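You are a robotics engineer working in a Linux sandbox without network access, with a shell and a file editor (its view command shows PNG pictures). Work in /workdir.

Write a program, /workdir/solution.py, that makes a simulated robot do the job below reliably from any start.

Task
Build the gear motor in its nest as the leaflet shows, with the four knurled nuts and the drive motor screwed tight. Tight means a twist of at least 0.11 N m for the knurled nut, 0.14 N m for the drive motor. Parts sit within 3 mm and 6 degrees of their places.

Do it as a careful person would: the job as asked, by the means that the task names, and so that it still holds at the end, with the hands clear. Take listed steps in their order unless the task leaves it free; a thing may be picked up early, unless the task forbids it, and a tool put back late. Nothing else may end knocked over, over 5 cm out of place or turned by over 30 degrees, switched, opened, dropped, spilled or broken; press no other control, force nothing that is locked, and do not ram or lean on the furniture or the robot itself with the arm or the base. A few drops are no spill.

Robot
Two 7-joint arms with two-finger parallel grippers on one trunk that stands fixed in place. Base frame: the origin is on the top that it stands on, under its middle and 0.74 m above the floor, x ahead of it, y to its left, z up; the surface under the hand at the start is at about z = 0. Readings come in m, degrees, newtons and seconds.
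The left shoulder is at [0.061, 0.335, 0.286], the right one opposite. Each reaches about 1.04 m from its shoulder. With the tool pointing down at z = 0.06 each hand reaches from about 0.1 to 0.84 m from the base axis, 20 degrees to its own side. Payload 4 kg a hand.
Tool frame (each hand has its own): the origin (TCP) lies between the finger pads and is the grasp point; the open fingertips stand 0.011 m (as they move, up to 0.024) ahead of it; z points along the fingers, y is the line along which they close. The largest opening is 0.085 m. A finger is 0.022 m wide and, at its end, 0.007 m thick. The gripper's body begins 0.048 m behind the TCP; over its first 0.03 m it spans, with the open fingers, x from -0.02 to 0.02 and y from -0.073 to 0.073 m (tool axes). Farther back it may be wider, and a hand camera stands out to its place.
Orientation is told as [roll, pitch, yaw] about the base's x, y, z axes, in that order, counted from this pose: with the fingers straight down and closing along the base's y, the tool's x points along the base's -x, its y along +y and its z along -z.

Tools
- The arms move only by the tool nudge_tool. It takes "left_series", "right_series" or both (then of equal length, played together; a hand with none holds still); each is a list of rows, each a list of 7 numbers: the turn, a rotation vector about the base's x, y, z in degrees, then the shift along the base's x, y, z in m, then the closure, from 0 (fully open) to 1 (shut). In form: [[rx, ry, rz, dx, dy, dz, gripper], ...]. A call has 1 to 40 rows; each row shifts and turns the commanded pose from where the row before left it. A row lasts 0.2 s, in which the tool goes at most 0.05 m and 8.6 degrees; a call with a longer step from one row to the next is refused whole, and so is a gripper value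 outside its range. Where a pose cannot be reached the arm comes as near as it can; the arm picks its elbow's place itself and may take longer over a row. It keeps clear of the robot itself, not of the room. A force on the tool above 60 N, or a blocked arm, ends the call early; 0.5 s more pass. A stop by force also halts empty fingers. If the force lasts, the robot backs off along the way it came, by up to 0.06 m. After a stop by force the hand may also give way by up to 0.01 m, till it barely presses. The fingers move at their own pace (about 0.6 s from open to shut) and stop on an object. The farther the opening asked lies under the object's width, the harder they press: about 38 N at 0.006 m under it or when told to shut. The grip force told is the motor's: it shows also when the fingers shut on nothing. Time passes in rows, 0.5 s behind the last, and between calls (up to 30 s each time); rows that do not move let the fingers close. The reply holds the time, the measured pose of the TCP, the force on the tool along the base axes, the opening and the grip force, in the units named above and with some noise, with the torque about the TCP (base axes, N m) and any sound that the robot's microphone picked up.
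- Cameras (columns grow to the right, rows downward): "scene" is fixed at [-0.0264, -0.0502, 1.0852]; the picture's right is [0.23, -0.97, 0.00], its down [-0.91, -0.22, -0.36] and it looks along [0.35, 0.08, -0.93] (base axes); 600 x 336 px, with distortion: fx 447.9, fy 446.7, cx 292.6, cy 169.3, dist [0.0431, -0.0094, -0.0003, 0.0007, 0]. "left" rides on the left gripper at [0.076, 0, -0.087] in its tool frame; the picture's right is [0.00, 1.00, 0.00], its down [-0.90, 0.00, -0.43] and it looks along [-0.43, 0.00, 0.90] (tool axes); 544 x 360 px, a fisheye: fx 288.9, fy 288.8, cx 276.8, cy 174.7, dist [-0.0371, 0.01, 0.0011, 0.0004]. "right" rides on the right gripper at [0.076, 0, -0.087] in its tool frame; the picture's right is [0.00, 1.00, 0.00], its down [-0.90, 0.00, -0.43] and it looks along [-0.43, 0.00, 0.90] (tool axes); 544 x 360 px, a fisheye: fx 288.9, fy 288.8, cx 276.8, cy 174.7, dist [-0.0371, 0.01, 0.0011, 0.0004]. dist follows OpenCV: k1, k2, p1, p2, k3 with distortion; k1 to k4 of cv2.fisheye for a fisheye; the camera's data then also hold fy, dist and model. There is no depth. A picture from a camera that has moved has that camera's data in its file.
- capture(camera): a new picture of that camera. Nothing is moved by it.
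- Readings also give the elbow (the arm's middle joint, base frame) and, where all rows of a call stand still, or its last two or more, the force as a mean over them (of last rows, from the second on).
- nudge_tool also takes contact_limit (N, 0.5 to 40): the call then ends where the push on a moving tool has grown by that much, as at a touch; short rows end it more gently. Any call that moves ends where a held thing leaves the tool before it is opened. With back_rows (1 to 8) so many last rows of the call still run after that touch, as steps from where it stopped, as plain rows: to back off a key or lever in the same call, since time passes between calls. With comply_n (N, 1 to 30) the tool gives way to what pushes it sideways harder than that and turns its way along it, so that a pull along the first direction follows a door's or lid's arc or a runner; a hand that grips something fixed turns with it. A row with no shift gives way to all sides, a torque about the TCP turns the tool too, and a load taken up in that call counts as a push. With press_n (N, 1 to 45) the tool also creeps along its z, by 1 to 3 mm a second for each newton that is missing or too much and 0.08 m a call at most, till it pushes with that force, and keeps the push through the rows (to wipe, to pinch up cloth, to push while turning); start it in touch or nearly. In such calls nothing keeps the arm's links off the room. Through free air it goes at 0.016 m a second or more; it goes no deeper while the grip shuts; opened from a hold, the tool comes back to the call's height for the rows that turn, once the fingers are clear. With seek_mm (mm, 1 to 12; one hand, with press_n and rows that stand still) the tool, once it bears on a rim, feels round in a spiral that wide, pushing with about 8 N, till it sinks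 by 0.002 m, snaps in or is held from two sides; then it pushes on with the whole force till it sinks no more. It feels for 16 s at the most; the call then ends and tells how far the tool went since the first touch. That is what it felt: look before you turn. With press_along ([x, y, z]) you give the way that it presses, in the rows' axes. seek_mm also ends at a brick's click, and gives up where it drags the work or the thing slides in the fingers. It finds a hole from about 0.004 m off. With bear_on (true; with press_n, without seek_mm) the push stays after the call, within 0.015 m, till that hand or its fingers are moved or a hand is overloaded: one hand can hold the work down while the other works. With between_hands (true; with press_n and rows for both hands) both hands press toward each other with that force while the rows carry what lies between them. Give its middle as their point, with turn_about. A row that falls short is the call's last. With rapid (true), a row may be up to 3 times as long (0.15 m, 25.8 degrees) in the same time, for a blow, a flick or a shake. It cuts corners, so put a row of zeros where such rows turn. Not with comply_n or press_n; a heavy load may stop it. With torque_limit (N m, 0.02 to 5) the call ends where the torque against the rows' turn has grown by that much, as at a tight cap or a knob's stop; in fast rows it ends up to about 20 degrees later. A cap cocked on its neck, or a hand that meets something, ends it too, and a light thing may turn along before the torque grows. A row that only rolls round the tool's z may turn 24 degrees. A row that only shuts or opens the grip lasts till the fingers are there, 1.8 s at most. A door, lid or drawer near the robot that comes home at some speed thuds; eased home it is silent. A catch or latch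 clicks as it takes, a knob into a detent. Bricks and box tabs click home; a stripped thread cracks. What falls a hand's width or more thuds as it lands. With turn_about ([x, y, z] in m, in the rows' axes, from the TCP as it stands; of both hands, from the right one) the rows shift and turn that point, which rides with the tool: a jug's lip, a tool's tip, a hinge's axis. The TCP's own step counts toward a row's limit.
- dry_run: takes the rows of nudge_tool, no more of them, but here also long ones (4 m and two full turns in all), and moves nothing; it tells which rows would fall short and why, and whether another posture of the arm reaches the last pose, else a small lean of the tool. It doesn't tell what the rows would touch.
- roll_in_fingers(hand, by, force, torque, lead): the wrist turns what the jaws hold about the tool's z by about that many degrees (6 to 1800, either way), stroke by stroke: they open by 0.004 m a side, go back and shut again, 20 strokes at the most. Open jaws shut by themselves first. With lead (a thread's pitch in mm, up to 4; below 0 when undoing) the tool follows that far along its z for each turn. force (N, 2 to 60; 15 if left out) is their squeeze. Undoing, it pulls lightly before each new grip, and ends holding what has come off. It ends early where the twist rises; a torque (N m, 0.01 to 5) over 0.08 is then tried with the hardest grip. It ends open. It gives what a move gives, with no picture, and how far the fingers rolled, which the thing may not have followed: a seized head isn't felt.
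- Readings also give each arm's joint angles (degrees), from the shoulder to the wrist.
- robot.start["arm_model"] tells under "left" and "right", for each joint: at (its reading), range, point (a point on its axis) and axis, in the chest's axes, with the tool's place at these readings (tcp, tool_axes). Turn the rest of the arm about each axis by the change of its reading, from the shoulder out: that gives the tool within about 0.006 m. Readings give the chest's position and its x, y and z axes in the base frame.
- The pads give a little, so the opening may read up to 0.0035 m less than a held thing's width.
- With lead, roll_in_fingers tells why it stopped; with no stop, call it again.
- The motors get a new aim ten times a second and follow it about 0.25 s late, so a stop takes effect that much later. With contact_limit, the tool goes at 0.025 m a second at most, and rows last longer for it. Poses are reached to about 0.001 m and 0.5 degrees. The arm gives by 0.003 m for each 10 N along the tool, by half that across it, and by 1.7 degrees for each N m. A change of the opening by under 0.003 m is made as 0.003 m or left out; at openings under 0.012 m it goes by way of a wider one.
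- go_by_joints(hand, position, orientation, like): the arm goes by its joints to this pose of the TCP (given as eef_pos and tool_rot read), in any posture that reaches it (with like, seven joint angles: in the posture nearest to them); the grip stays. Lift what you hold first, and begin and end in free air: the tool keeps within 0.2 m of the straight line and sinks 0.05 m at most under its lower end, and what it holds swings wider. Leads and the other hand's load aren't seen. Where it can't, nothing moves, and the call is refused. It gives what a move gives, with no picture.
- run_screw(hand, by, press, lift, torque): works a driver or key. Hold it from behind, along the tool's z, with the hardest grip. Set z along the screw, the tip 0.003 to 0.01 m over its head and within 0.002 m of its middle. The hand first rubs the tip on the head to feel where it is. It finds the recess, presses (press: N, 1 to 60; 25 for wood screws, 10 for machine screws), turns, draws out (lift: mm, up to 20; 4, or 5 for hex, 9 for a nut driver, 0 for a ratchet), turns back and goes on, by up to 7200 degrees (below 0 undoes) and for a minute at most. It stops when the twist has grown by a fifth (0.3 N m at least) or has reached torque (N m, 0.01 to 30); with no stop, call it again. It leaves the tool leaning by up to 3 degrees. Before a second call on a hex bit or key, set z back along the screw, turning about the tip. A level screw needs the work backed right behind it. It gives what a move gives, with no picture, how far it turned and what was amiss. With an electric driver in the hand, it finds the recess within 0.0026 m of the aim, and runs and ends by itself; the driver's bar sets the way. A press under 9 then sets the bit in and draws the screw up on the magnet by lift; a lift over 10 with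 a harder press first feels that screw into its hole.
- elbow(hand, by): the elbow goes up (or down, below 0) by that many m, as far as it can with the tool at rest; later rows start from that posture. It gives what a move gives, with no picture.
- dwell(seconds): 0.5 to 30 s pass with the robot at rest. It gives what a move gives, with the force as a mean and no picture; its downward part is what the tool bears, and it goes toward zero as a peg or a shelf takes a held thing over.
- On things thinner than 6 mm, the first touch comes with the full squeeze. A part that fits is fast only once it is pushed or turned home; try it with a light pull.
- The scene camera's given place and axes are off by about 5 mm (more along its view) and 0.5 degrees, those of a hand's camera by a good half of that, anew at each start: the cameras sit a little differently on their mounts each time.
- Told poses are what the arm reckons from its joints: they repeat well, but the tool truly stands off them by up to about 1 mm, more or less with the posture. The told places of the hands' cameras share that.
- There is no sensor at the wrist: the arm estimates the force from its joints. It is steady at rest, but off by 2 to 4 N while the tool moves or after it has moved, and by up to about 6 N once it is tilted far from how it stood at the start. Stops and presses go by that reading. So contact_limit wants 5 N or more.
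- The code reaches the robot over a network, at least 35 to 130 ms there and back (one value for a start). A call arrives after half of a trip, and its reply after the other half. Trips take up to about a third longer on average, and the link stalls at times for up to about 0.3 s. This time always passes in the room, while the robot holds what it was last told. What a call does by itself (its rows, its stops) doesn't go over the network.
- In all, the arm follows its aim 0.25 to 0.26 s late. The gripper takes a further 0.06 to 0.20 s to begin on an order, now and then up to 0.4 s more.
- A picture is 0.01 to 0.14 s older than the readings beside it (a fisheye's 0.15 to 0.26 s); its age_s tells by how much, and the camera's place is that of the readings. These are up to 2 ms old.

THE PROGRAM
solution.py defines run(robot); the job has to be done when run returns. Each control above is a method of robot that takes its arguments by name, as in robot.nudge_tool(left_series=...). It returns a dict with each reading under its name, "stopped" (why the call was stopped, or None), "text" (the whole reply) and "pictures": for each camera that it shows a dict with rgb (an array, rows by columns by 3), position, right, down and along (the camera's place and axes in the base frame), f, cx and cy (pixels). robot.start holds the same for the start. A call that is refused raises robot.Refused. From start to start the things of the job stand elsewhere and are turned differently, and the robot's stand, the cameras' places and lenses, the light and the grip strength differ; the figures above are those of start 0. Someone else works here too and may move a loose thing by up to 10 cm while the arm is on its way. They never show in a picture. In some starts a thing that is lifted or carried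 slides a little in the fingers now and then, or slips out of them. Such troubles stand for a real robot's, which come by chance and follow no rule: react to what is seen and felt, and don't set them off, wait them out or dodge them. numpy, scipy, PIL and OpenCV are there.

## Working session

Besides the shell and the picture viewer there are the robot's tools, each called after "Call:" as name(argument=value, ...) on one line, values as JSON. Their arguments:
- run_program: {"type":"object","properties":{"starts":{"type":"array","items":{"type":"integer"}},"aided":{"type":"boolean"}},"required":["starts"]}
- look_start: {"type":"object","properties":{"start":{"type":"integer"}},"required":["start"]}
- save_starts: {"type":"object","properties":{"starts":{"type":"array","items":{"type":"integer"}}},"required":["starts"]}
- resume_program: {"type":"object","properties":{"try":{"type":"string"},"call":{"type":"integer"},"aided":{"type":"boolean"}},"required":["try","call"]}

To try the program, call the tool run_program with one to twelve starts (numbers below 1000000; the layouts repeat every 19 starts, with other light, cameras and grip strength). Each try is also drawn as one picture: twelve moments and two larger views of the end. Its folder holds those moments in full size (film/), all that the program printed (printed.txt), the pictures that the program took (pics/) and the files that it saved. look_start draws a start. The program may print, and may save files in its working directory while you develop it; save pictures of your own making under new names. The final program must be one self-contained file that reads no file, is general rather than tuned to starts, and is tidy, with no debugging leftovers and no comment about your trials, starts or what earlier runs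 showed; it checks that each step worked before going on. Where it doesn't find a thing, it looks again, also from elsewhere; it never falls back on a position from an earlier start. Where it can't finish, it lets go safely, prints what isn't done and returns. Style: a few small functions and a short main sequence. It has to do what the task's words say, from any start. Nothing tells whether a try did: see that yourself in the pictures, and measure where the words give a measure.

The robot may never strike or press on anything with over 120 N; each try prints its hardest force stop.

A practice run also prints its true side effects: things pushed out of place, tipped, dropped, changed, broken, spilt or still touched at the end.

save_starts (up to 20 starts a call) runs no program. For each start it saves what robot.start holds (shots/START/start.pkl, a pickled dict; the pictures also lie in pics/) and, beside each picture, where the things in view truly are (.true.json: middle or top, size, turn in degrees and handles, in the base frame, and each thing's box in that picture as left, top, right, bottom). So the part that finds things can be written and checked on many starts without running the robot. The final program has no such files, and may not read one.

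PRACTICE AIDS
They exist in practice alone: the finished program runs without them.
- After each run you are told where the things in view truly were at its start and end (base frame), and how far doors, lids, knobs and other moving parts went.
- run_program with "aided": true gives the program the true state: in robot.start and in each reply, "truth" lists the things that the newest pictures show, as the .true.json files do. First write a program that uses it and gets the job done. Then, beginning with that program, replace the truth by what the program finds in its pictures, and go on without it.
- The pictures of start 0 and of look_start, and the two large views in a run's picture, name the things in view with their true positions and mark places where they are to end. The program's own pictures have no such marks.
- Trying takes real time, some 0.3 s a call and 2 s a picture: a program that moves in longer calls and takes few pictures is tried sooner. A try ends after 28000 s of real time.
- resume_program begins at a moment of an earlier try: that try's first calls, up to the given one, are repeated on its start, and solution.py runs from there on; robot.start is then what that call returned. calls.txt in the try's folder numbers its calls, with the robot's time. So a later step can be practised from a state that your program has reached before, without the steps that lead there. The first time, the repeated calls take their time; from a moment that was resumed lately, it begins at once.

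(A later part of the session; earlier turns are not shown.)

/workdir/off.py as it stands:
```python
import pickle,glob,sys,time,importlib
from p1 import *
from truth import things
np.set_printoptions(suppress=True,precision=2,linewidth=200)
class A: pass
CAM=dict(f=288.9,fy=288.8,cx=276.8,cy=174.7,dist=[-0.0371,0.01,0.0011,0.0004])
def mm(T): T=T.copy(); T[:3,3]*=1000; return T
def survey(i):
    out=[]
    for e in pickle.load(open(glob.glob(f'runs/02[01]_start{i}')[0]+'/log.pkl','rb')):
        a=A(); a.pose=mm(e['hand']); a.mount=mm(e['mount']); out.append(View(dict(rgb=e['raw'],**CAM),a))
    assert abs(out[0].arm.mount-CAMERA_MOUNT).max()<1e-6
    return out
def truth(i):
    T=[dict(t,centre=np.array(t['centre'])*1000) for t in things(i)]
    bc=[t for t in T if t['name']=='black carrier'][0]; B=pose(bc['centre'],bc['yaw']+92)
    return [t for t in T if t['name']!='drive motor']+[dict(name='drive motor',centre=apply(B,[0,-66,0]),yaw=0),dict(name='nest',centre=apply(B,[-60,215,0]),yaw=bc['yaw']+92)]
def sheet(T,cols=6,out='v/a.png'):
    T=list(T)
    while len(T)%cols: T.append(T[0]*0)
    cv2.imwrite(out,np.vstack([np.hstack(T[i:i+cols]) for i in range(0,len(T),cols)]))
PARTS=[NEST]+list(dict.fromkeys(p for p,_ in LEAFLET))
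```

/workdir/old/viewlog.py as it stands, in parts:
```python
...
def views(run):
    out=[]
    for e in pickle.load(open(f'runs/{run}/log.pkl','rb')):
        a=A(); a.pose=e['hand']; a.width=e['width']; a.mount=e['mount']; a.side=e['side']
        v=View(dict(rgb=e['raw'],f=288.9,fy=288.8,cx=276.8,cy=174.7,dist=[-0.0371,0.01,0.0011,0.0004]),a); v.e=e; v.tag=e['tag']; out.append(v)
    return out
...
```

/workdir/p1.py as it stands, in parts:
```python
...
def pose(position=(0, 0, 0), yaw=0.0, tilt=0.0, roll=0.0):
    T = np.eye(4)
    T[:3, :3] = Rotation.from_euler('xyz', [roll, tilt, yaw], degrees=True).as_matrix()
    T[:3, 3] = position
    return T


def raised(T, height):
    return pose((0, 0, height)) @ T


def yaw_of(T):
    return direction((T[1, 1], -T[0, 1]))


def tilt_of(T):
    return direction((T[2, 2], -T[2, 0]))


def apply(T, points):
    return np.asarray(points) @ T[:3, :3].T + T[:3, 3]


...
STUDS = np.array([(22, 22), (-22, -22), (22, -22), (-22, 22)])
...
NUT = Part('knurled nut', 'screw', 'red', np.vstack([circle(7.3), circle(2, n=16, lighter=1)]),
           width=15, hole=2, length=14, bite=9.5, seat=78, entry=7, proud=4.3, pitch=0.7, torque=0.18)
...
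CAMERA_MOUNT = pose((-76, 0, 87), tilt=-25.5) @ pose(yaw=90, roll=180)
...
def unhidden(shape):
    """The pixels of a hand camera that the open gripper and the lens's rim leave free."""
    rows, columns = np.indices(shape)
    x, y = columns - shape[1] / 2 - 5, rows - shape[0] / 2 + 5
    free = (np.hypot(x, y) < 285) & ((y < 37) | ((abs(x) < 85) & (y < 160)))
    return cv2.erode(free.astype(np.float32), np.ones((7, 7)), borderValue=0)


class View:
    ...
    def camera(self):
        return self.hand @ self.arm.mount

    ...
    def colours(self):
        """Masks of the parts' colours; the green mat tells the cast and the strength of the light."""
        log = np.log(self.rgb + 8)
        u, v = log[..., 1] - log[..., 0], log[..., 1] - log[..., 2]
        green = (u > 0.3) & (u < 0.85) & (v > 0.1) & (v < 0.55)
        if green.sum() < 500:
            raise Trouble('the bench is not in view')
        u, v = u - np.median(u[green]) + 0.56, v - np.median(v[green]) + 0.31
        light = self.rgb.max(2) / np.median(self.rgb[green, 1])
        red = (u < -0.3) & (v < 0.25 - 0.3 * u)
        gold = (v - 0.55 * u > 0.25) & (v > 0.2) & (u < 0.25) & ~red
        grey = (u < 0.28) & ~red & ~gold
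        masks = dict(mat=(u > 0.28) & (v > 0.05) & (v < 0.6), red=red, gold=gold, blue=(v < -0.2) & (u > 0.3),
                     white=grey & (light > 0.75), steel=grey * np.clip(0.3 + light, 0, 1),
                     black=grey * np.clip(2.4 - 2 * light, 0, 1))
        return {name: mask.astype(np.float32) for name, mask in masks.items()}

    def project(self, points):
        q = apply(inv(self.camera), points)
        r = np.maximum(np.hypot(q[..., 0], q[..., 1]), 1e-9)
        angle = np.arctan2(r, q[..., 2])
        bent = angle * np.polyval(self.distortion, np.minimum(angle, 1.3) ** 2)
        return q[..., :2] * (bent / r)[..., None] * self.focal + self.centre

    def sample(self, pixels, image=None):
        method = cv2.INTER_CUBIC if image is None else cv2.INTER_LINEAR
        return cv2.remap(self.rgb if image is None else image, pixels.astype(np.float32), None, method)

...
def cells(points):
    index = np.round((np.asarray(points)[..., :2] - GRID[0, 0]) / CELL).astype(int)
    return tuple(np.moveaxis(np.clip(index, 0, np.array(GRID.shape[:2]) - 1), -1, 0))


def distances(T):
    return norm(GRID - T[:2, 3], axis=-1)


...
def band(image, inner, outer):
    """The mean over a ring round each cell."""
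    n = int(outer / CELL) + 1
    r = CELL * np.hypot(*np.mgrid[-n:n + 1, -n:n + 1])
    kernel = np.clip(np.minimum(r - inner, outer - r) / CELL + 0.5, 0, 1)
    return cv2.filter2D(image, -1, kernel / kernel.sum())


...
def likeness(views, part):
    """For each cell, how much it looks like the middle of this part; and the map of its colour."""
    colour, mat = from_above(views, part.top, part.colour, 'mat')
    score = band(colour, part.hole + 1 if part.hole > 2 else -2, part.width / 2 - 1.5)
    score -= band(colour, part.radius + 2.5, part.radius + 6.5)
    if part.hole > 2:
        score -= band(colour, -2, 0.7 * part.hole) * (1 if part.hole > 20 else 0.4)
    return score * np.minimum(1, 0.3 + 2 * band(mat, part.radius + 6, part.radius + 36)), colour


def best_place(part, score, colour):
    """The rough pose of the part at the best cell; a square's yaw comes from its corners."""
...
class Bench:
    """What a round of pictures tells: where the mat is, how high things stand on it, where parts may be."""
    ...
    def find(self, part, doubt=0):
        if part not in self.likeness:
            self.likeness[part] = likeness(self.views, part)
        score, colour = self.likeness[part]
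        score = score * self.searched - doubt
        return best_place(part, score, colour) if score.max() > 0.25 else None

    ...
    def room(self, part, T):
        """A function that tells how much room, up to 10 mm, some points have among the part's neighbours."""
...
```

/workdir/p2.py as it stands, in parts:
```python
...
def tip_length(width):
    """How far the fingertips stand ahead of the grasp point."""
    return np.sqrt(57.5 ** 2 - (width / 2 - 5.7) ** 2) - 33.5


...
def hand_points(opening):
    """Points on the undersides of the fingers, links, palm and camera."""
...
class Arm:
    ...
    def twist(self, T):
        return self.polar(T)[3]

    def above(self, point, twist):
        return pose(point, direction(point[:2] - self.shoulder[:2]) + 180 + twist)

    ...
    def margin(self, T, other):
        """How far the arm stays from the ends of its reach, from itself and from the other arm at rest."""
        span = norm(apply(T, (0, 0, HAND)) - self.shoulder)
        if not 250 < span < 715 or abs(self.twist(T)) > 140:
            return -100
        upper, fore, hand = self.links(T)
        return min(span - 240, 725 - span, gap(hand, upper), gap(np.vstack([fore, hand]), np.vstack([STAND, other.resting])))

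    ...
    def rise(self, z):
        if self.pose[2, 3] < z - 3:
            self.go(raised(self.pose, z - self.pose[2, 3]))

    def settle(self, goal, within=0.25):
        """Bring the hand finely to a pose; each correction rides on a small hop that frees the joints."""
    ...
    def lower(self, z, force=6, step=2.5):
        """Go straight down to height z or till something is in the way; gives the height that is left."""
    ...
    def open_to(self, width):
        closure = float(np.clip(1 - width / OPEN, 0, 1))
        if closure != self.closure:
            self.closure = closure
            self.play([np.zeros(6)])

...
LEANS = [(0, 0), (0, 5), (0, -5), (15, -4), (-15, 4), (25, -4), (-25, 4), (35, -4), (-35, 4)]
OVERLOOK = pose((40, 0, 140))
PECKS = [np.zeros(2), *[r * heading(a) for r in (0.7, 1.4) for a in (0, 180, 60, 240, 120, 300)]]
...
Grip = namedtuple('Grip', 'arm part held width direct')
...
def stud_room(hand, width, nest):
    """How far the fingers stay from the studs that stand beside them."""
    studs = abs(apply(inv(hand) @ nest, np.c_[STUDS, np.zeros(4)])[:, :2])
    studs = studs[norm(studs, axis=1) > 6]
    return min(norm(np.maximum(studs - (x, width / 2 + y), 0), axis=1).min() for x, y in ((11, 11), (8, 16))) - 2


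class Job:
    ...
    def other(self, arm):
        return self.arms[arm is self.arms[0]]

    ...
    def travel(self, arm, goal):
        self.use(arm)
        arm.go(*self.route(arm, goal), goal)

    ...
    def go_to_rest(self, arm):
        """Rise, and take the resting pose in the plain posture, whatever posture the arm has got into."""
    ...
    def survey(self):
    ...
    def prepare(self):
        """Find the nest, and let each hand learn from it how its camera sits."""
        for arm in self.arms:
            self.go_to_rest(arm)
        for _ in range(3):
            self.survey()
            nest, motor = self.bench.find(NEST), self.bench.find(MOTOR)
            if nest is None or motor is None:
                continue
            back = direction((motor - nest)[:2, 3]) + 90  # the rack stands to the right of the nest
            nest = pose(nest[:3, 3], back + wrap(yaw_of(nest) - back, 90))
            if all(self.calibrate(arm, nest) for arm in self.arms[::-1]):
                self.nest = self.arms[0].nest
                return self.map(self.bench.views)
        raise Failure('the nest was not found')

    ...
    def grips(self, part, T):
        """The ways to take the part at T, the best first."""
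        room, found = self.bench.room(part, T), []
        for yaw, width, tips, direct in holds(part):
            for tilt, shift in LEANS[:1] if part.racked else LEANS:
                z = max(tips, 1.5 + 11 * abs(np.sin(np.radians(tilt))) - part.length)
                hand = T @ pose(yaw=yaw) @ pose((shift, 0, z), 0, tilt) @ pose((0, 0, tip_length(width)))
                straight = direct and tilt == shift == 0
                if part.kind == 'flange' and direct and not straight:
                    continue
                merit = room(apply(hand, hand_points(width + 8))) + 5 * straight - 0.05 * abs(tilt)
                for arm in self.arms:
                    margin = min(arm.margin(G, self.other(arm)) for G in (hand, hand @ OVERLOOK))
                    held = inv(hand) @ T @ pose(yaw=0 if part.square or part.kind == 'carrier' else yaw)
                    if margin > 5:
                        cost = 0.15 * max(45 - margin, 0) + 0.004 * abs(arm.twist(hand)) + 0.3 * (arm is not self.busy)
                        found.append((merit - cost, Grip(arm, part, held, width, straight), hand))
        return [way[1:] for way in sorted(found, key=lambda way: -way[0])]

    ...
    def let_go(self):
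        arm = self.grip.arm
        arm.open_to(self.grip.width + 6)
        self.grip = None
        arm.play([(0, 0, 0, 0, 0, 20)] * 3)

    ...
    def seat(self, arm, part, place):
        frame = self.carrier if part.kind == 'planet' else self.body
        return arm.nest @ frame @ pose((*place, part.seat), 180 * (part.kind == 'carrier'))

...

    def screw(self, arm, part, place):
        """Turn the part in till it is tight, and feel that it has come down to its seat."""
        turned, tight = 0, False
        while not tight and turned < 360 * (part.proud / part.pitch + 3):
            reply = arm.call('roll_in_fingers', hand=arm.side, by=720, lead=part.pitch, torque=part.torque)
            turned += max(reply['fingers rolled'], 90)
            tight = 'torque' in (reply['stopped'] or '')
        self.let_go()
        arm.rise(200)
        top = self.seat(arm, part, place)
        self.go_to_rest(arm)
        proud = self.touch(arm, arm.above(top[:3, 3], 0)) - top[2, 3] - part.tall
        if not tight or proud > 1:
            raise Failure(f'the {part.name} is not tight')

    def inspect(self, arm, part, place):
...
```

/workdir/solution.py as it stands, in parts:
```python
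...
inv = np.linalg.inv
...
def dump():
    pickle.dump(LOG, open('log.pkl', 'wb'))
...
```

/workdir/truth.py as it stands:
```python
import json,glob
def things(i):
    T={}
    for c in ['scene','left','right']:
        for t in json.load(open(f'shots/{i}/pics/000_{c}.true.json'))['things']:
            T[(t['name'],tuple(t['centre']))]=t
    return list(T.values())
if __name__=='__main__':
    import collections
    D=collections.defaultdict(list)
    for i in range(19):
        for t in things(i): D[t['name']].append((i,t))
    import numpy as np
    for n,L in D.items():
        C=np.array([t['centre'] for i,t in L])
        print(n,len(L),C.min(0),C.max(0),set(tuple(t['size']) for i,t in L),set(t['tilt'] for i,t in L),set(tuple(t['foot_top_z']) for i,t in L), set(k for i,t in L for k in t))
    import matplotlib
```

View /workdir/v/a.png

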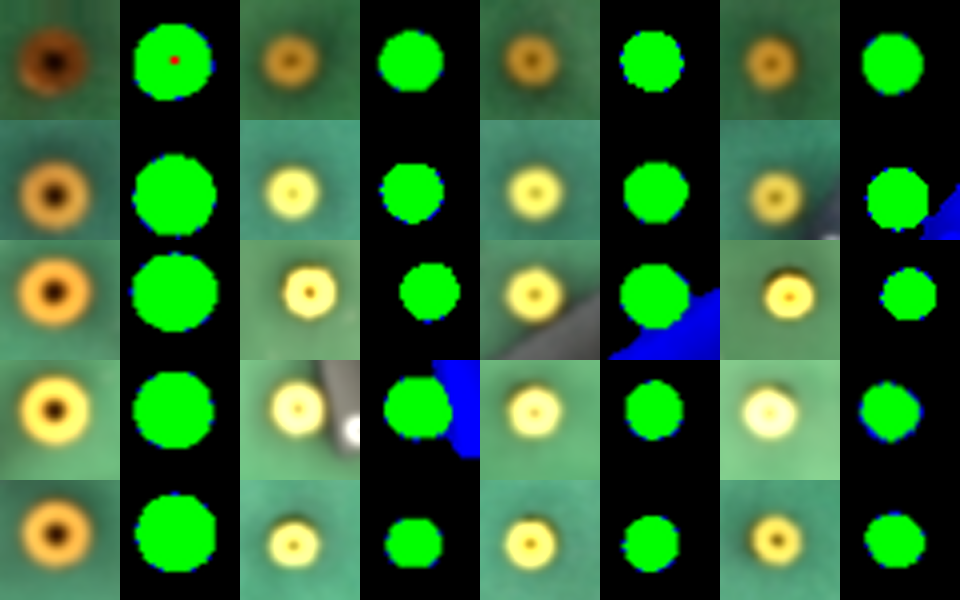

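```bash
cd /workdir; python - <<'E'
s=open('p1.py').read()
s=s.replace("""        grey = (u < 0.28) & ~red & ~gold
""","""        grey = (u < 0.28) & ~red & ~gold
        gold &= self.rgb[..., 0] > 0.6 * cv2.dilate(self.rgb[..., 0] * gold, np.ones((13, 13)))
""")
s=s.replace("""    if part.hole > 2:
        score -= band(colour, -2, 0.7 * part.hole) * (1 if part.hole > 20 else 0.4)
""","""    if part.hole > 2:
        score -= band(colour, -2, 0.7 * part.hole) * (1 if part.hole > 20 else 0.3)
""")
open('p1.py','w').write(s)
s=open('p2.py').read()
s=s.replace("""            for tilt, shift in LEANS[:1] if part.racked else LEANS:
""","""            for tilt, shift in RACK_LEANS[part.kind] if part.racked else LEANS:
""")
s=s.replace("""OVERLOOK =""","""RACK_LEANS = {'carrier': [(0, 0)], 'screw': [(0, 0), (12, 0), (-12, 0), (22, 0), (-22, 0)]}
OVERLOOK =""")
s=s.replace("""                straight = direct and tilt == shift == 0
""","""                straight = direct and (tilt == shift == 0 or part.racked > 0)
""")
s=s.replace("""                merit = room(apply(hand, hand_points(width + 8))) + 5 * straight - 0.05 * abs(tilt)
""","""                space = room(apply(hand, hand_points(width + 8)))
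                merit = 1.5 * min(space, 6) + 0.2 * space + 5 * (straight and tilt == 0) - 0.05 * abs(tilt)
""")
s=s.replace("""                    if margin > 5:
                        cost = 0.15 * max(45 - margin, 0)""","""                    if margin > 10:
                        cost = 0.25 * max(40 - margin, 0)""")
s=s.replace("""        turned, tight = 0, False
""","""        top = self.seat(arm, part, place)
        if abs(tilt_of(arm.pose)) > 3:
            self.let_go()
            self.take_upright(arm, part, raised(top, part.proud))
        turned, tight = 0, False
""")
s=s.replace("""        arm.rise(200)
        top = self.seat(arm, part, place)
        self.go_to_rest(arm)
""","""        self.go_to_rest(arm)
""")
s=s.replace("""    def screw(self""","""    def take_upright(self, arm, part, T):
        hand = arm.above(T[:3, 3] + (0, 0, tip_length(part.width) - part.bite), 0)
        arm.open_to(part.width + 8)
        self.travel(arm, raised(hand, part.bite + 8))
        arm.settle(raised(hand, part.bite + 8))
        arm.lower(hand[2, 3])
        arm.settle(hand)
        arm.open_to(part.width - 7)
        self.grip = Grip(arm, part, inv(hand) @ T, part.width, True)

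    def screw(self""")
open('p2.py','w').write(s)
E
cat > devtail.py <<'E'


# ======== development logging
import pickle, time, traceback
np.set_printoptions(suppress=True, precision=2, linewidth=220)
LOG = dict(views=[], fits=[], maps=[], truth=[])
CTX = dict(job=None, stack=[], t0=time.time())
def _t(): return '%5.0f' % CTX['job'].arms[0].readings['t']
def say(*a): print(_t(), *a, flush=True)
def show(T): return f'{T[:3,3]} y{yaw_of(T):.1f}' + (f' t{tilt_of(T):.1f}' if abs(tilt_of(T)) > 0.6 else '')
def hook(cls, name, after=None, before=None):
    f = getattr(cls, name)
    def g(self, *a, **k):
        CTX['stack'].append(name)
        try:
            if before: before(self, *a, **k)
            r = f(self, *a, **k)
            if after: after(self, r, *a, **k)
            return r
        finally: CTX['stack'].pop()
    setattr(cls, name, g)
def _look(arm, v):
    v.i = len(LOG['views']); j = CTX['job']
    LOG['views'].append(dict(hand=v.hand, mount=arm.mount, side=arm.side, t=arm.readings['t'], tag=[s for s in CTX['stack'] if s not in ('look', 'look_from')][-1], step=CTX.get('step'),
        cam=dict(f=v.focal[0], fy=v.focal[1], cx=v.centre[0], cy=v.centre[1], dist=v.distortion[::-1][1:]), held=j.grip and j.grip.held, truth=arm.readings.get('truth')))
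hook(Arm, 'look', _look)
_fit = fit
def fit(views, outline, guess, spread, reaches=(4, 2.5, 1.5, 1.5)):
    T, q = _fit(views, outline, guess, spread, reaches)
    tag = CTX['stack'][-1]
    LOG['fits'].append(dict(tag=tag, views=[v.i for v in views], outline=outline, guess=guess, T=T, q=q, step=CTX.get('step')))
    say(f'   fit {tag} v{views[-1].i} q{q:.2f} d', show(inv(guess) @ T), 'z%.1f' % T[2, 3])
    return T, q
_pin_yaw = pin_yaw
def pin_yaw(views, T):
    a = _pin_yaw(views, T); say('   pins', a, [float(_pin_yaw([v], T)) for v in views]); return a
def _init(job, r, robot): CTX['job'] = job
hook(Job, '__init__', _init)
def _add(job, part, place): CTX['step'] = part.name; say('==', part.name, 'real %.0f' % (time.time() - CTX['t0']))
hook(Job, 'add', None, _add)
hook(Job, 'map', lambda job, r, views: LOG['maps'].append(dict(views=[v.i for v in views], heights=job.bench.heights.astype(np.uint16), mounts=[a.mount for a in job.arms], nests=[a.nest for a in job.arms])))
hook(Job, 'survey', lambda job, r: say('survey', len(job.bench.views)))
hook(Job, 'calibrate', lambda job, r, arm, nest: say('calib', arm.side, r, show(arm.nest), (arm.mount - CAMERA_MOUNT)[:3, 3]))
_solve = solve
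def solve(views, place, spread, reaches):
    x, q = _solve(views, place, spread, reaches)
    if len(spread) == 9: say('   solve', x, 'q%.2f' % q)
    return x, q
def _plan(job, r, part, T, place):
    g, h = r; say('  plan', show(T), g.arm.side, 'tw%.0f t%.0f' % (g.arm.twist(h), tilt_of(h)), 'direct' if g.direct else 'RESTAGE', 'room', job.bench.room(part, T)(apply(h, hand_points(g.width + 8))), 'm%.0f' % g.arm.margin(h, job.other(g.arm)))
hook(Job, 'plan', _plan)
hook(Arm, 'reaches', lambda arm, r, goals: r or say('   dry run short', show(goals[-1])))
hook(Job, 'pick', lambda job, r, *a: say('  picked w%.1f' % job.grip.arm.width, 'f', job.grip.arm.readings[job.grip.arm.side + '_finger_force'], show(job.grip.held)))
def _lower(arm, r, z, force=6, step=2.5):
    if step < 5 or r > 1.5: say('   lower', CTX['stack'][-2], 'left %.2f' % r, np.array(arm.readings[arm.side + '_ft_force']), arm.pose[:2, 3] - CTX['xy'])
hook(Arm, 'lower', _lower, lambda arm, *a, **k: CTX.update(xy=arm.pose[:2, 3]))
hook(Job, 'set_down', lambda job, r: say('  set down', show(r)))
hook(Job, 'touch', lambda job, r, arm, T, opening=0: say('   touch %.2f' % (r - T[2, 3])))
def _call(arm, r, control, **k):
    if control == 'roll_in_fingers': say('   roll', r['fingers rolled'], r['stopped'], show(inv(arm.nest) @ arm.pose), 'real %.0f' % (time.time() - CTX['t0']))
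    elif r.get('stopped') and 'contact_limit' not in k: say('   STOP', CTX['stack'], r['stopped'][:160])
    elif 'press_n' in k: say('   press', k['press_n'], show(inv(arm.nest) @ arm.pose))
    if 'out of reach' in r['text']: say('   SHORT', CTX['stack'][-4:], [l[:200] for l in r['text'].split('\n') if 'out of reach' in l])
    for l in r['text'].split('\n'):
        if any(w in l for w in ('heard', 'sound', 'microphone')): say('   SOUND', l[:120])
hook(Arm, 'call', _call)
for _n in ('sight', 'sits_true', 'inspect', 'insert', 'press_home', 'screw', 'take_upright'): hook(Job, _n)
_run = run
def run(robot):
    global LEAFLET
    LEAFLET = LEAFLET[:STOP_AFTER]
    try: _run(robot)
    finally:
        pickle.dump(LOG, open('log.pkl', 'wb')); say('end real %.0f' % (time.time() - CTX['t0']))
E
cat > build.sh <<'E'
#!/bin/sh
cat p1.py p2.py > solution.py
if [ "$1" != final ]; then cat devtail.py >> solution.py; echo "STOP_AFTER = ${1:-99}" >> solution.py; fi
python -m py_compile solution.py && python -m pyflakes solution.py 2>/dev/null | head
E
chmod +x build.sh; ./build.sh 4
(timeout 560 python t_plan.py "[0,5,8]" > v/o1.txt 2>&1 & timeout 560 python t_det.py "[0,1,5,7,10,13,14]" > v/o2.txt 2>&1; wait); cat v/o1.txt v/o2.txt
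```

```text
0 yaw 0 11s output flang[240 226] r tw-65 t-0 r4 m65 | black carrie[ 396 -214] l tw-32 t-0 r4 m76 | white planet[ 348 -270] l tw55 t15* r10 m62 | black ring g[ 246 -346] l tw39 t-0 r10 m22
5 yaw -0 10s brass planet[194 374] r tw62 t15* r10 m38 | brass planet[344  70] r tw35 t-0* r2 m171 | grey ring ge[ 86 154] r tw55 t15* r2 m47 | white planet[374 -72] l tw-23 t-0* r2 m182 | motor plate[124 -12] r tw-71 t-0* r6 m14 | knurled nut[ 364 -308] r tw87 t15* r4 m51 | knurled nut[  52 -200] r tw-14 t-35* r10 m56 | drive motor[ 402 -278] r tw-69 t-0 r2 m123
8 yaw 90 9s output flang[ 186 -248] l tw93 t-0 r10 m18 | output carri[768 -20] r tw43 t25* r6 m55 | white planet[752 -84] r tw12 t15* r8 m70 | white planet[ 882 -128] r tw2 t35* r6 m66 | motor plate[672 -98] r tw-29 t-0 r-0 m69 | knurled nut[ 868 -220] r tw9 t25* r10 m45 | knurled nut[528   8] r tw-36 t-0 r4 m145 | knurled nut[650 108] r tw-134 t-25* r-1 m85 | drive motor [730.  50.] NO GRIP
7 drive motor true 0.74 false 0.69 [  74. -500.]
13 white planet gear true 0.63 false 0.56 [608. 570.]
13 knurled nut true 0.00 false 0.23 [ 578. -196.]
bench time 1.5935781002044678
nest true [0.76 0.77 0.79] false [0.57 0.62] err [2.83 1.34]
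output flange true [0.69 0.74 0.79] false [0.56 0.61] err [4.24 1.43]
bronze bush true [0.54 0.6  0.74] false [0.31 0.38] err [5. 0.]
output carrier true [0.52 0.52 0.88] false [0.47 0.52] err [8.6 0. ]
brass planet gear true [0.62 0.69 0.76] false [0.5  0.62] err [4.24 0.  ]
grey ring gear true [0.65 0.72 0.85] false [0.58 0.72] err [3.61 1.66]
black carrier true [0.77 0.77 0.81] false [0.34 0.35] err [4.12 0.  ]
white planet gear true [0.63 0.64 0.73] false [0.54 0.63] err [5.39 0.  ]
black ring gear true [0.76 0.83 0.96] false [0.15 0.16] err [5.   1.22]
motor plate true [0.82 0.83 0.85] false [0.26 0.28] err [4.47 1.11]
knurled nut true [0.   0.44 0.85] false [0.17 0.28] err [11.  0.]
drive motor true [0.74 0.77 0.81] false [0.4  0.69] err [5.39 0.  ]
```

```bash
cd /workdir; python - <<'E'
s=open('p2.py').read()
s=s.replace("""    studs = abs(apply(inv(hand) @ nest, np.c_[STUDS, np.zeros(4)])[:, :2])
""","""    studs = abs(apply(inv(pose(hand[:3, 3], yaw_of(hand))) @ nest, np.c_[STUDS, np.zeros(4)])[:, :2])
""")
open('p2.py','w').write(s)
E
cat > t_g.py <<'E'
from off import *
T=[]
for i in (13,15):
    V=survey(i); tr=truth(i); row=[]; B=Bench(V); B.find(NUT); s,c=B.likeness[NUT]
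    for t in [t for t in tr if t['name']=='knurled nut']:
        P=t['centre']*[1,1,2]; v=max(V,key=lambda v:((v.camera[:3,3]-P)[2]/norm(v.camera[:3,3]-P))*v.sample(v.project(P)[None,None],unhidden((360,544)))[0,0])
        m=distances(pose(P))<14; X=best_place(NUT,s*m,c); print(i,P,t['tilt'],X[:2,3],(s*m).max(),B.heights[cells(P)],B.searched[cells(P)])
        u=v.project(P); cc=lambda im:cv2.resize(cv2.getRectSubPix(im,(40,40),tuple(u)),(120,120),interpolation=cv2.INTER_CUBIC)
        row+=[np.clip(cc(v.rgb)[...,::-1]*1.3,0,255).astype(np.uint8),np.dstack([np.clip(cc(v.colours[k])*255,0,255) for k in ('steel','gold','red')]).astype(np.uint8)]
    T+=row+[row[0]*0]*(8-len(row))
sheet(T,8)
E
python t_g.py; python t_plan.py "[8]"
```

```text
13 [ 370. -469.   14.] 0 [ 368. -470.] 0.93095666 24.0 True
13 [ 163. -382.   14.] 0 [ 162. -386.] 0.88455236 30.0 True
13 [ 308. -159.   14.] 0 [ 308. -162.] 0.6682726 24.0 True
15 [ 219. -129.   14.] 0 [ 222. -126.] 0.6474209 0.0 True
15 [ 355. -298.   14.] 0 [ 358. -296.] 0.91043276 0.0 True
15 [123. -65.  14.] 0 [124. -62.] 0.5579526 0.0 True
8 yaw 90 9s output flang[ 186 -248] l tw93 t-0 r10 m18 | output carri[768 -20] r tw43 t25* r6 m55 | white planet[752 -84] r tw12 t15* r8 m70 | white planet[ 882 -128] r tw2 t35* r6 m66 | motor plate[672 -98] r tw-29 t-0 r-0 m69 | knurled nut[ 868 -220] r tw9 t25* r10 m45 | knurled nut[528   8] r tw-36 t-0 r4 m145 | knurled nut[650 108] r tw-134 t-25* r-1 m85 | drive motor[730  50] l tw-41 t12 r-1 m45
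```

View /workdir/v/a.png

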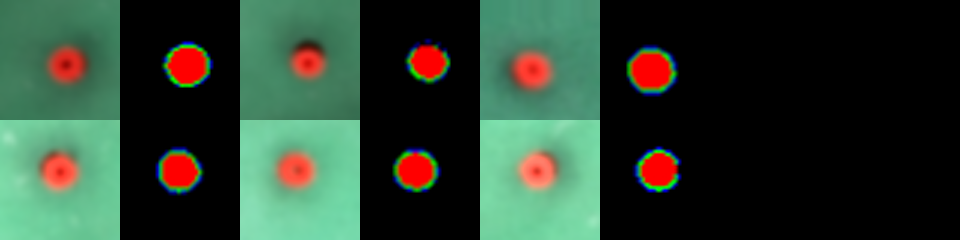

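```bash
cd /workdir; ./build.sh 4
```

```text
(no output)
```

Call:
run_program(starts=[1,3,8,10])

```text
start 1: the program ran to its end; ended at 513 s after 357 calls; force stops 0; side effects: none; picture: runs/022_start1/film.png
truly, at the start (base frame, m): output flange middle [0.127, 0.228, 0.036], turned 48.0 degrees; bronze bush middle [0.436, 0.238, 0.009], turned 100.0 degrees; output carrier middle [0.268, -0.117, 0.027], turned -65.0 degrees; black carrier middle [0.4, -0.015, 0.049], turned -92.0 degrees; brass planet gear middle [0.176, 0.297, 0.005], turned -60.0 degrees; brass planet gear middle [0.106, 0.428, 0.005], turned -172.0 degrees; brass planet gear middle [0.219, 0.152, 0.005], turned 30.0 degrees; white planet gear middle [0.274, 0.15, 0.005], turned 45.0 degrees; white planet gear middle [0.4, -0.156, 0.005], turned 89.0 degrees; white planet gear middle [0.313, 0.004, 0.005], turned -141.0 degrees; grey ring gear middle [0.396, 0.316, 0.012], turned 25.0 degrees; black ring gear middle [0.51, -0.055, 0.008], turned -123.0 degrees; motor plate middle [0.028, -0.15, 0.006], turned 8.0 degrees; knurled nut middle [0.255, 0.227, 0.007], turned 68.0 degrees; knurled nut middle [0.451, 0.168, 0.007], turned -119.0 degrees; knurled nut middle [0.331, -0.074, 0.007], turned -63.0 degrees
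truly, at the end (base frame, m): output flange middle [0.34, 0.2, 0.068], turned 90.0 degrees; output carrier middle [0.341, 0.199, 0.043], turned -90.0 degrees; black carrier middle [0.4, -0.015, 0.049], turned -92.0 degrees; brass planet gear middle [0.347, 0.21, 0.065], turned -30.0 degrees; brass planet gear middle [0.106, 0.428, 0.005], turned -172.0 degrees; brass planet gear middle [0.219, 0.152, 0.005], turned 30.0 degrees; white planet gear middle [0.274, 0.15, 0.005], turned 45.0 degrees; white planet gear middle [0.4, -0.156, 0.005], turned 89.0 degrees; white planet gear middle [0.313, 0.004, 0.005], turned -141.0 degrees; grey ring gear middle [0.396, 0.316, 0.012], turned 25.0 degrees; black ring gear middle [0.51, -0.055, 0.008], turned -123.0 degrees; motor plate middle [0.028, -0.15, 0.006], turned 8.0 degrees; knurled nut middle [0.255, 0.227, 0.007], turned 68.0 degrees; knurled nut middle [0.451, 0.168, 0.007], turned -119.0 degrees; knurled nut middle [0.331, -0.074, 0.007], turned -63.0 degrees; knurled nut middle [0.24, 0.009, 0.007], turned 130.0 degrees
left 4.70 [-0.3  0.  -0.4] [ 0.3 -0.3]
  358    lower insert left 3.20 [-1.2  0.2  5.3] [0.4 0. ]
  369    lower press_home left 9.84 [ 0.6  0.2 -0.4] [0.6 0.2]
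  372    press 20 [ 0.93 -0.19 52.45] y-179.4
  374    press 32 [ 0.93 -0.19 45.45] y-179.5
  379    fit inspect v44 q0.87 d [ 0.59 -0.09  0.  ] y0.0 z54.3
in place: bronze bush
  379 == output carrier real 379
  379   plan [ 268.  -118.    43.5] y-0.0 left tw5 t-0 direct room 10.0 m119
  384    fit sight v45 q0.58 d [2.01 0.97 0.  ] y-0.0 z43.5
  387    fit sight v46 q0.42 d [-1.25  1.48 -2.04] y-0.0 z41.5
  387    fit sight v46 q0.38 d [-0.42  1.78 -4.35] y-0.0 z47.2
  387    pins 85.75 [87.0, 85.5]
  387   plan [ 268.76 -115.56   43.85] y-34.2 left tw1 t-0 direct room 10.0 m120
  390    fit sight v47 q0.50 d [1.19 1.5  0.  ] y-0.0 z43.5
  393    fit sight v48 q0.46 d [-1.45  0.79 -1.13] y-0.0 z42.4
  393    fit sight v48 q0.36 d [-1.96  1.24 -4.46] y-0.0 z47.0
  393    pins 85.5 [88.5, 85.25]
  397    lower pick left 0.81 [ 0.2  0.2 -1.6] [ 0.2 -0.4]
  399   picked w38.0 f 31.4 [ -0.22   0.   -16.75] y-150.0
  404    fit sits_true v49 q0.70 d [ 0.96 -0.35 -0.  ] y-0.0 z156.2
  412    lower insert left 2.10 [ 0.  -0.4  0.7] [ 0.4 -0.1]
  432    fit inspect v53 q0.53 d [-0.66  0.67 -1.28] y0.0 z58.1
  432    pins 60.25 [62.25, 60.25, 59.5, 61.25]
in place: output carrier
  432 == brass planet gear real 437
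  437   plan [176. 296.  10.] y-0.0 right tw-72 t-15 RESTAGE room 10.0 m53
  446    fit sight v54 q1.00 d [-0.43 -0.62  0.  ] y-0.0 z10.0
  449    fit sight v55 q1.00 d [ 0.37 -0.31  0.98] y-0.0 z11.0
  449    fit sight v55 q1.00 d [-2.35 -0.3  -6.23] y-0.0 z11.8
  454    lower pick left 0.20 [ 0.3 -0.8  0.3] [ 0.3 -1. ]
  456   picked w15.6 f 30.4 [ -2.73   0.   -18.77] y-0.0 t15.0
  467    lower set_down left 2.77 [ 0.5 -1.1 -0.1] [-0.4 -0.3]
  469   set down [ 500. -180.   10.] y-165.0
  474   plan [ 500. -180.   10.] y-165.0 right tw-4 t0 direct room 10.0 m212
  480    fit sight v56 q1.00 d [ 0.42 -0.06  0.  ] y-0.0 z10.0
  483    fit sight v57 q1.00 d [ 0.    0.04 -0.27] y-0.0 z9.7
  483    fit sight v57 q1.00 d [ 0.8   0.12 -7.57] y-0.0 z10.4
  488    lower pick left 0.19 [ 0.3 -0.5 -0.7] [ 0.1 -0.3]
  490   picked w15.6 f 29.5 [ -0.1    0.   -19.34] y-0.0
  495    fit sits_true v58 q0.88 d [0.09 0.11 0.  ] y0.0 z122.4
  500    lower insert left -0.50 [-0.9 -0.2 -0.4] [-0.1  0.2]
  506    fit inspect v59 q0.81 d [-0.69 -0.02  0.  ] y0.0 z69.6
in place: brass planet gear
  513 end real 518

start 3: the program ran to its end; ended at 227 s after 137 calls; force stops 0; side effects: none; picture: runs/022_start3/film.png
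truly, at the start (base frame, m): output flange middle [0.117, 0.23, 0.036], turned 84.0 degrees; bronze bush middle [0.518, 0.223, 0.009], turned -24.0 degrees; output carrier middle [0.236, 0.115, 0.027], turned -115.0 degrees; black carrier middle [0.4, -0.015, 0.049], turned -92.0 degrees; brass planet gear middle [0.186, 0.191, 0.005], turned 132.0 degrees; brass planet gear middle [0.281, 0.25, 0.005], turned 156.0 degrees; brass planet gear middle [0.202, 0.443, 0.005], turned 34.0 degrees; white planet gear middle [0.148, 0.022, 0.005], turned -85.0 degrees; white planet gear middle [0.348, 0.089, 0.005], turned -169.0 degrees; white planet gear middle [0.31, -0.008, 0.005], turned 66.0 degrees; grey ring gear middle [0.455, 0.32, 0.012], turned -86.0 degrees; black ring gear middle [0.274, -0.249, 0.008], turned 96.0 degrees; motor plate middle [0.356, -0.172, 0.006], turned -161.0 degrees; knurled nut middle [0.493, -0.186, 0.007], turned 164.0 degrees; knurled nut middle [0.068, -0.086, 0.007], turned -18.0 degrees; knurled nut middle [0.186, 0.1, 0.007], turned -80.0 degrees
truly, at the end (base frame, m): output flange middle [0.136, 0.288, 0.026], turned -115.0 degrees; bronze bush middle [0.518, 0.223, 0.009], turned -24.0 degrees; output carrier middle [0.236, 0.115, 0.027], turned -115.0 degrees; black carrier middle [0.4, -0.015, 0.049], turned -92.0 degrees; brass planet gear middle [0.186, 0.191, 0.005], turned 132.0 degrees; brass planet gear middle [0.281, 0.25, 0.005], turned 156.0 degrees; brass planet gear middle [0.202, 0.443, 0.005], turned 34.0 degrees; white planet gear middle [0.148, 0.022, 0.005], turned -85.0 degrees; white planet gear middle [0.348, 0.089, 0.005], turned -169.0 degrees; white planet gear middle [0.31, -0.008, 0.005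], turned 66.0 degrees; grey ring gear middle [0.455, 0.32, 0.012], turned -86.0 degrees; black ring gear middle [0.274, -0.249, 0.008], turned 96.0 degrees; motor plate middle [0.356, -0.172, 0.006], turned -161.0 degrees; knurled nut middle [0.493, -0.186, 0.007], turned 164.0 degrees; knurled nut middle [0.068, -0.086, 0.007], turned -18.0 degrees; knurled nut middle [0.186, 0.1, 0.007], turned -80.0 degrees
   88 survey 16
  135    lower touch left 5.36 [-0.8 -0.8  0.6] [0.4 0.6]
  136    touch 0.38
  136    solve [-1.43  1.12  0.95  0.06  0.48 -0.32  0.08  1.85 -3.5 ] q1.00
  136    solve [ 0.34 -0.02 -0.19  0.01 -0.    0.08 -0.01 -0.02  4.46] q0.90
  136 calib right True [340.1  199.83  32.38] y0.0 [-1.09  1.11  0.76]
  186    lower touch left 5.26 [ 0.8 -1.2  1.9] [ 0.  -0.3]
  187    touch 0.25
  187    solve [ 3.33 -0.8  -1.08 -0.03 -0.28  0.22 -0.03  2.09 -0.81] q1.00
  187    solve [-0.24  0.01  0.13  0.01 -0.   -0.05  0.01 -0.    1.79] q0.91
  187 calib left True [340.01 200.09  32.25] y0.0 [ 3.09 -0.8  -0.96]
  187 == output flange real 158
  192   plan [116. 230.  16.] y-6.1 right tw-129 t-15 RESTAGE room 10.0 m45
  201    fit sight v32 q1.00 d [0.21 1.3  0.  ] y0.4 z16.0
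  204    fit sight v33 q0.94 d [0.31 0.15 0.61] y0.0 z16.6
  212    lower pick left 0.00 [-0.9  1.4 -0.2] [-0.2  0. ]
  213   picked w66.1 f 33.2 [-14.3    0.   -55.72] y-136.0 t-10.7
  215    STOP ['add', 'set_down', 'call'] stopped in row 5 (right hand): the held thing left the tool; the commanded pose is now the measured one
output flange: the right hand did not get where it was sent; looking again
Stopped: it is not in the fingers. Not done: output flange, bronze bush, output carrier, brass planet gear
  223    SHORT ['call'] ['right hand out of reach, approached as far as the arm can: row 10 (row 10: joint 6 at its end (1 is at the shoulder); short by 0.021 m and 1.0 degrees)']
  227 end real 191

start 8: the program ran to its end; ended at 23 s after 6 calls; force stops 0; side effects: none; picture: runs/022_start8/film.png
truly, at the start (base frame, m): output flange middle [0.183, -0.248, 0.036], turned 105.0 degrees; bronze bush middle [0.409, -0.252, 0.009], turned 178.0 degrees; output carrier middle [0.768, -0.018, 0.027], turned -175.0 degrees; black carrier middle [0.665, 0.05, 0.049], turned -2.0 degrees; brass planet gear middle [0.356, -0.014, 0.005], turned 47.0 degrees; brass planet gear middle [0.299, 0.008, 0.005], turned -112.0 degrees; brass planet gear middle [0.345, -0.08, 0.005], turned 24.0 degrees; white planet gear middle [0.751, -0.082, 0.005], turned -106.0 degrees; white planet gear middle [0.546, 0.104, 0.005], turned -70.0 degrees; white planet gear middle [0.885, -0.124, 0.005], turned 146.0 degrees; grey ring gear middle [0.393, -0.137, 0.012], turned 9.0 degrees; black ring gear middle [0.509, -0.096, 0.008], turned 177.0 degrees; motor plate middle [0.671, -0.097, 0.006], turned -8.0 degrees; knurled nut middle [0.867, -0.217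, 0.007], turned 39.0 degrees; knurled nut middle [0.651, 0.11, 0.007], turned -49.0 degrees; knurled nut middle [0.652, -0.199, 0.007], turned 83.0 degrees
truly, at the end (base frame, m): output flange middle [0.183, -0.248, 0.036], turned 105.0 degrees; bronze bush middle [0.409, -0.252, 0.009], turned 178.0 degrees; output carrier middle [0.768, -0.018, 0.027], turned -175.0 degrees; black carrier middle [0.665, 0.05, 0.049], turned -2.0 degrees; brass planet gear middle [0.356, -0.014, 0.005], turned 47.0 degrees; brass planet gear middle [0.299, 0.008, 0.005], turned -112.0 degrees; brass planet gear middle [0.345, -0.08, 0.005], turned 24.0 degrees; white planet gear middle [0.751, -0.082, 0.005], turned -106.0 degrees; white planet gear middle [0.546, 0.104, 0.005], turned -70.0 degrees; white planet gear middle [0.885, -0.124, 0.005], turned 146.0 degrees; grey ring gear middle [0.393, -0.137, 0.012], turned 9.0 degrees; black ring gear middle [0.509, -0.096, 0.008], turned 177.0 degrees; motor plate middle [0.671, -0.097, 0.006], turned -8.0 degrees; knurled nut middle [0.867, -0.217, 0.007], turned 39.0 degrees; knurled nut middle [0.651, 0.11, 0.007], turned -49.0 degrees; knurled nut middle [0.652, -0.199, 0.007], turned 83.0 degrees
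   10    STOP ['call'] stopped (left hand): the arm was blocked (hand on something outside); the commanded pose is now the measured one
   22    STOP ['survey', 'call'] stopped in row 6 (left hand): the arm was blocked (hand on something outside); the commanded pose is now the measured one
Stopped: the left hand did not get where it was sent. Not done: output flange, bronze bush, output carrier, brass planet gear
   23    STOP ['call'] stopped (left hand): the arm was blocked (hand on something outside); the commanded pose is now the measured one
   23 end real 13

start 10: the program ran to its end; ended at 881 s after 552 calls; force stops 1, the hardest at 83 N; side effects: none; picture: runs/022_start10/film.png
truly, at the start (base frame, m): output flange middle [0.351, 0.262, 0.036], turned 103.0 degrees; bronze bush middle [0.16, 0.074, 0.009], turned 158.0 degrees; output carrier middle [0.38, -0.045, 0.035], turned -79.0 degrees; black carrier middle [0.4, -0.215, 0.049], turned -92.0 degrees; brass planet gear middle [0.084, 0.213, 0.005], turned 80.0 degrees; brass planet gear middle [0.567, 0.232, 0.005], turned -106.0 degrees; brass planet gear middle [0.233, 0.307, 0.005], turned -118.0 degrees; white planet gear middle [0.267, -0.202, 0.005], turned -10.0 degrees; white planet gear middle [0.368, -0.465, 0.005], turned -22.0 degrees; white planet gear middle [0.301, -0.151, 0.005], turned -37.0 degrees; grey ring gear middle [0.343, 0.169, 0.012], turned 9.0 degrees; black ring gear middle [0.268, -0.405, 0.008], turned -98.0 degrees; motor plate middle [0.215, -0.126, 0.006], turned -143.0 degrees; knurled nut middle [0.356, -0.251, 0.007], turned 119.0 degrees; knurled nut middle [0.251, -0.241, 0.007], turned 151.0 degrees; knurled nut middle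 [0.196, -0.34, 0.007], turned 45.0 degrees
truly, at the end (base frame, m): output flange middle [0.339, 0.0, 0.068], turned 0.0 degrees; bronze bush middle [0.318, 0.009, 0.057], turned 42.0 degrees; output carrier middle [0.38, -0.045, 0.035], turned -79.0 degrees; black carrier middle [0.4, -0.215, 0.049], turned -92.0 degrees; brass planet gear middle [0.084, 0.213, 0.005], turned 80.0 degrees; brass planet gear middle [0.567, 0.232, 0.005], turned -106.0 degrees; brass planet gear middle [0.233, 0.307, 0.005], turned -118.0 degrees; white planet gear middle [0.267, -0.202, 0.005], turned -10.0 degrees; white planet gear middle [0.368, -0.465, 0.005], turned -22.0 degrees; white planet gear middle [0.301, -0.151, 0.005], turned -37.0 degrees; grey ring gear middle [0.343, 0.169, 0.012], turned 9.0 degrees; black ring gear middle [0.268, -0.405, 0.008], turned -98.0 degrees; motor plate middle [0.215, -0.126, 0.006], turned -143.0 degrees; knurled nut middle [0.356, -0.251, 0.007], turned 119.0 degrees; knurled nut middle [0.251, -0.241, 0.007], turned 151.0 degrees; knurled nut middle [0.196, -0.34, 0.007], turned 45.0 degrees
er insert left 1.00 [ 3.2 -2.3  2.1] [-0.2  0.5]
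  261    fit inspect v38 q0.80 d [-0.48  0.6  -0.17] y-0.0 z48.1
in place: output flange
  261 == bronze bush real 226
  261   plan [160.  74.  18.] y-0.0 left tw39 t-0 direct room 10.0 m41
  268    fit sight v39 q1.00 d [-0.23 -0.37  0.  ] y-0.0 z18.0
  272    fit sight v40 q0.96 d [-0.21  0.11 -0.55] y-0.0 z17.5
  272    fit sight v40 q0.87 d [-0.75  0.48 -7.23] y-0.0 z18.8
  277    lower pick left -0.04 [ 0.   0.4 -1. ] [-0.2  0.2]
  281   picked w21.5 f 31.7 [  0.34   0.   -18.22] y0.0
  286    fit sits_true v41 q0.63 d [-0.62 -0.13 -0.  ] y0.0 z130.8
  293    lower insert left 5.30 [-0.3  0.3 -0.2] [ 0.6 -0.2]
  298    lower insert left 5.50 [ 1.2 -0.6  0.1] [ 0.3 -0.4]
  305    lower insert left 5.00 [ 0.5 -0.9 -1.2] [0.  0.2]
  311    lower insert left 4.00 [ 1.4  0.9 -0.7] [-0.8 -1.1]
  322    lower press_home left 12.70 [-0.1 -0.1 -2.8] [-0.5  0.3]
  324    press 20 [ 1.28  0.72 39.52] y89.9
  330    fit inspect v42 q0.29 d [0.19 0.68 0.  ] y0.0 z54.3
in place: bronze bush
  330 == output carrier real 308
  330   plan [382.  -48.   43.5] y-0.0 left tw-9 t-15 RESTAGE room 8.0 m143
  334    fit sight v43 q0.27 d [-2.03  0.96  0.  ] y-0.0 z43.5
  337    fit sight v44 q0.20 d [-0.09 -0.13  0.81] y-0.0 z44.3
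  337    fit sight v44 q0.21 d [0.09 0.45 0.92] y-0.0 z52.4
output carrier: what lies there does not look like it; looking again
  414 survey 16
  414   plan [ 404.  -142.    43.5] y-0.0 right tw61 t-0 direct room 6.0 m161
  422    fit sight v61 q0.25 d [ 0.42 -0.27  0.  ] y-0.0 z43.5
  426    fit sight v62 q0.19 d [-0.09 -0.13 -0.12] y-0.0 z43.4
  426    fit sight v62 q0.15 d [ 0.73 -0.66  0.21] y-0.0 z51.7
output carrier: what lies there does not look like it; looking again
  502 survey 16
  510   plan [ 14.  550.   43.5] y-0.0 left tw-9 t-15 RESTAGE room 10.0 m74
output carrier: it is not where it was seen; looking again
  593 survey 16
  593   plan [  20.  -542.    43.5] y-0.0 right tw8 t-15 RESTAGE room 10.0 m66
output carrier: it is not where it was seen; looking again
  684 survey 16
  684   plan [  36.  -512.    43.5] y-0.0 right tw4 t-25 RESTAGE room 10.0 m84
output carrier: it is not where it was seen; looking again
  774 survey 16
  783   plan [ 38.  506.   43.5] y-0.0 left tw-4 t-25 RESTAGE room 10.0 m78
output carrier: it is not where it was seen; looking again
  870 survey 16
Stopped: the output carrier could not be put in. Not done: output carrier, brass planet gear
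  881 end real 807
```

```bash
cd /workdir; head -42 runs/022_start1/printed.txt; echo; head -32 runs/022_start10/printed.txt | tail -20; python - <<'E'
import cv2
im=cv2.imread('/workdir/runs/022_start8/film.png'); print(im.shape); cv2.imwrite('/workdir/v/a.png',cv2.resize(im,None,fx=0.7,fy=0.7,interpolation=cv2.INTER_AREA))
E
```

```text
   89 survey 16
  135    lower touch left 5.26 [ 0.9 -0.2  1.3] [0.1 0. ]
  136    touch 0.26
  136    solve [ 3.24 -2.82 -2.44  0.31  0.05  0.36 -2.1  -0.09  2.15] q1.00
  136    solve [-0.3  -0.03  0.26  0.    0.01 -0.05 -0.   -0.01 -2.  ] q0.88
  136 calib right True [339.9  199.92  32.26] y-0.1 [ 2.93 -2.85 -2.18]
  189    lower touch left 5.36 [-1.3  0.   0.8] [ 0.1 -0.1]
  190    touch 0.35
  190    solve [ 2.37 -0.66 -2.26  0.17  0.07  0.2  -1.71  0.6   0.95] q1.00
  190    solve [-0.24 -0.18  0.22 -0.01  0.05 -0.04 -0.02 -0.01 -0.72] q0.89
  190 calib left True [340.27 200.59  32.35] y-0.0 [ 2.13 -0.84 -2.05]
  190 == output flange real 159
  190   plan [128. 228.  16.] y-41.9 left tw-12 t-35 RESTAGE room 10.0 m58
  198    fit sight v32 q0.96 d [-2.19  2.9   0.  ] y-0.3 z16.0
  201    fit sight v33 q0.85 d [0.32 0.12 0.82] y0.0 z16.8
  208    lower pick left 0.04 [0.1 0.  1. ] [ 0.3 -0.8]
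  212   picked w65.9 f 36.6 [-26.47   0.   -48.42] y-140.7 t-26.3
  224    lower set_down left 3.56 [-0.8  0.5 -1.9] [0.  0.4]
  226   set down [340. 440.  16.] y60.0
  231   plan [340. 440.  16.] y60.0 left tw39 t-0 direct room 10.0 m65
  236    fit sight v34 q0.97 d [ 0.83 -0.55  0.  ] y0.5 z16.0
  238    fit sight v35 q0.94 d [0.03 0.2  0.34] y0.0 z16.3
  248    lower pick left -0.15 [ 0.3  0.3 -1.7] [0.1 0.3]
  250   picked w56.0 f 39.9 [  0.19   0.   -10.35] y-180.0
  255    fit sits_true v36 q0.67 d [0.1  0.07 0.  ] y0.1 z128.4
  269    lower insert left 1.10 [-0.1  0.1  1.5] [0.3 0. ]
  290    fit inspect v40 q0.83 d [ 0.41 -0.08 -0.15] y0.3 z48.2
in place: output flange
  290 == bronze bush real 257
  290   plan [436. 238.  18.] y-0.0 left tw44 t-0 direct room 10.0 m152
  298    fit sight v41 q1.00 d [-0.48  0.69  0.  ] y-0.0 z18.0
  300    fit sight v42 q0.84 d [-0.28 -0.08 -0.61] y-0.0 z17.4
  300    fit sight v42 q0.72 d [-0.72 -0.28 -6.91] y-0.0 z19.1
  306    lower pick left -0.00 [0.3 0.4 0.6] [0.2 0.8]
  310   picked w21.3 f 31.7 [  0.13   0.   -18.95] y0.0
  314    fit sits_true v43 q0.53 d [-0.48  0.07 -0.  ] y0.0 z129.9
  319    lower insert left 5.10 [ 1.1 -0.2 -0.3] [-0.2  0.3]
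  332    lower insert left 6.40 [ 0.1  0.4 -0.3] [ 0.1 -0.2]
  338    lower insert left 5.10 [ 0.9 -0.1 -1. ] [ 0.5 -0.5]
  342    lower insert left 4.90 [ 0.5  0.4 -0.6] [ 0.2 -0.5]
  351    lower insert left 4.70 [-0.3  0.  -0.4] [ 0.3 -0.3]
  358    lower insert left 3.20 [-1.2  0.2  5.3] [0.4 0. ]

  199   plan [352. 262.  16.] y-75.6 left tw28 t-0 direct room 10.0 m64
  206    fit sight v32 q0.97 d [ 0.13 -1.28  0.  ] y-0.5 z16.0
  209    fit sight v33 q0.94 d [-0.21  0.01 -0.11] y-0.2 z15.9
  217    lower pick left -0.18 [ 0.1  0.3 -0.1] [ 0.1 -0.2]
  218   picked w56.0 f 32.8 [  0.17   0.   -10.32] y90.0
  225    fit sits_true v34 q0.27 d [0.08 1.65 0.  ] y-0.2 z128.0
  229    lower insert left 2.40 [ 0.1 -0.2  2. ] [ 0.3 -0.7]
  238    lower insert left 1.00 [ 3.2 -2.3  2.1] [-0.2  0.5]
  261    fit inspect v38 q0.80 d [-0.48  0.6  -0.17] y-0.0 z48.1
in place: output flange
  261 == bronze bush real 226
  261   plan [160.  74.  18.] y-0.0 left tw39 t-0 direct room 10.0 m41
  268    fit sight v39 q1.00 d [-0.23 -0.37  0.  ] y-0.0 z18.0
  272    fit sight v40 q0.96 d [-0.21  0.11 -0.55] y-0.0 z17.5
  272    fit sight v40 q0.87 d [-0.75  0.48 -7.23] y-0.0 z18.8
  277    lower pick left -0.04 [ 0.   0.4 -1. ] [-0.2  0.2]
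  281   picked w21.5 f 31.7 [  0.34   0.   -18.22] y0.0
  286    fit sits_true v41 q0.63 d [-0.62 -0.13 -0.  ] y0.0 z130.8
  293    lower insert left 5.30 [-0.3  0.3 -0.2] [ 0.6 -0.2]
  298    lower insert left 5.50 [ 1.2 -0.6  0.1] [ 0.3 -0.4]
(1000, 1280, 3)
```

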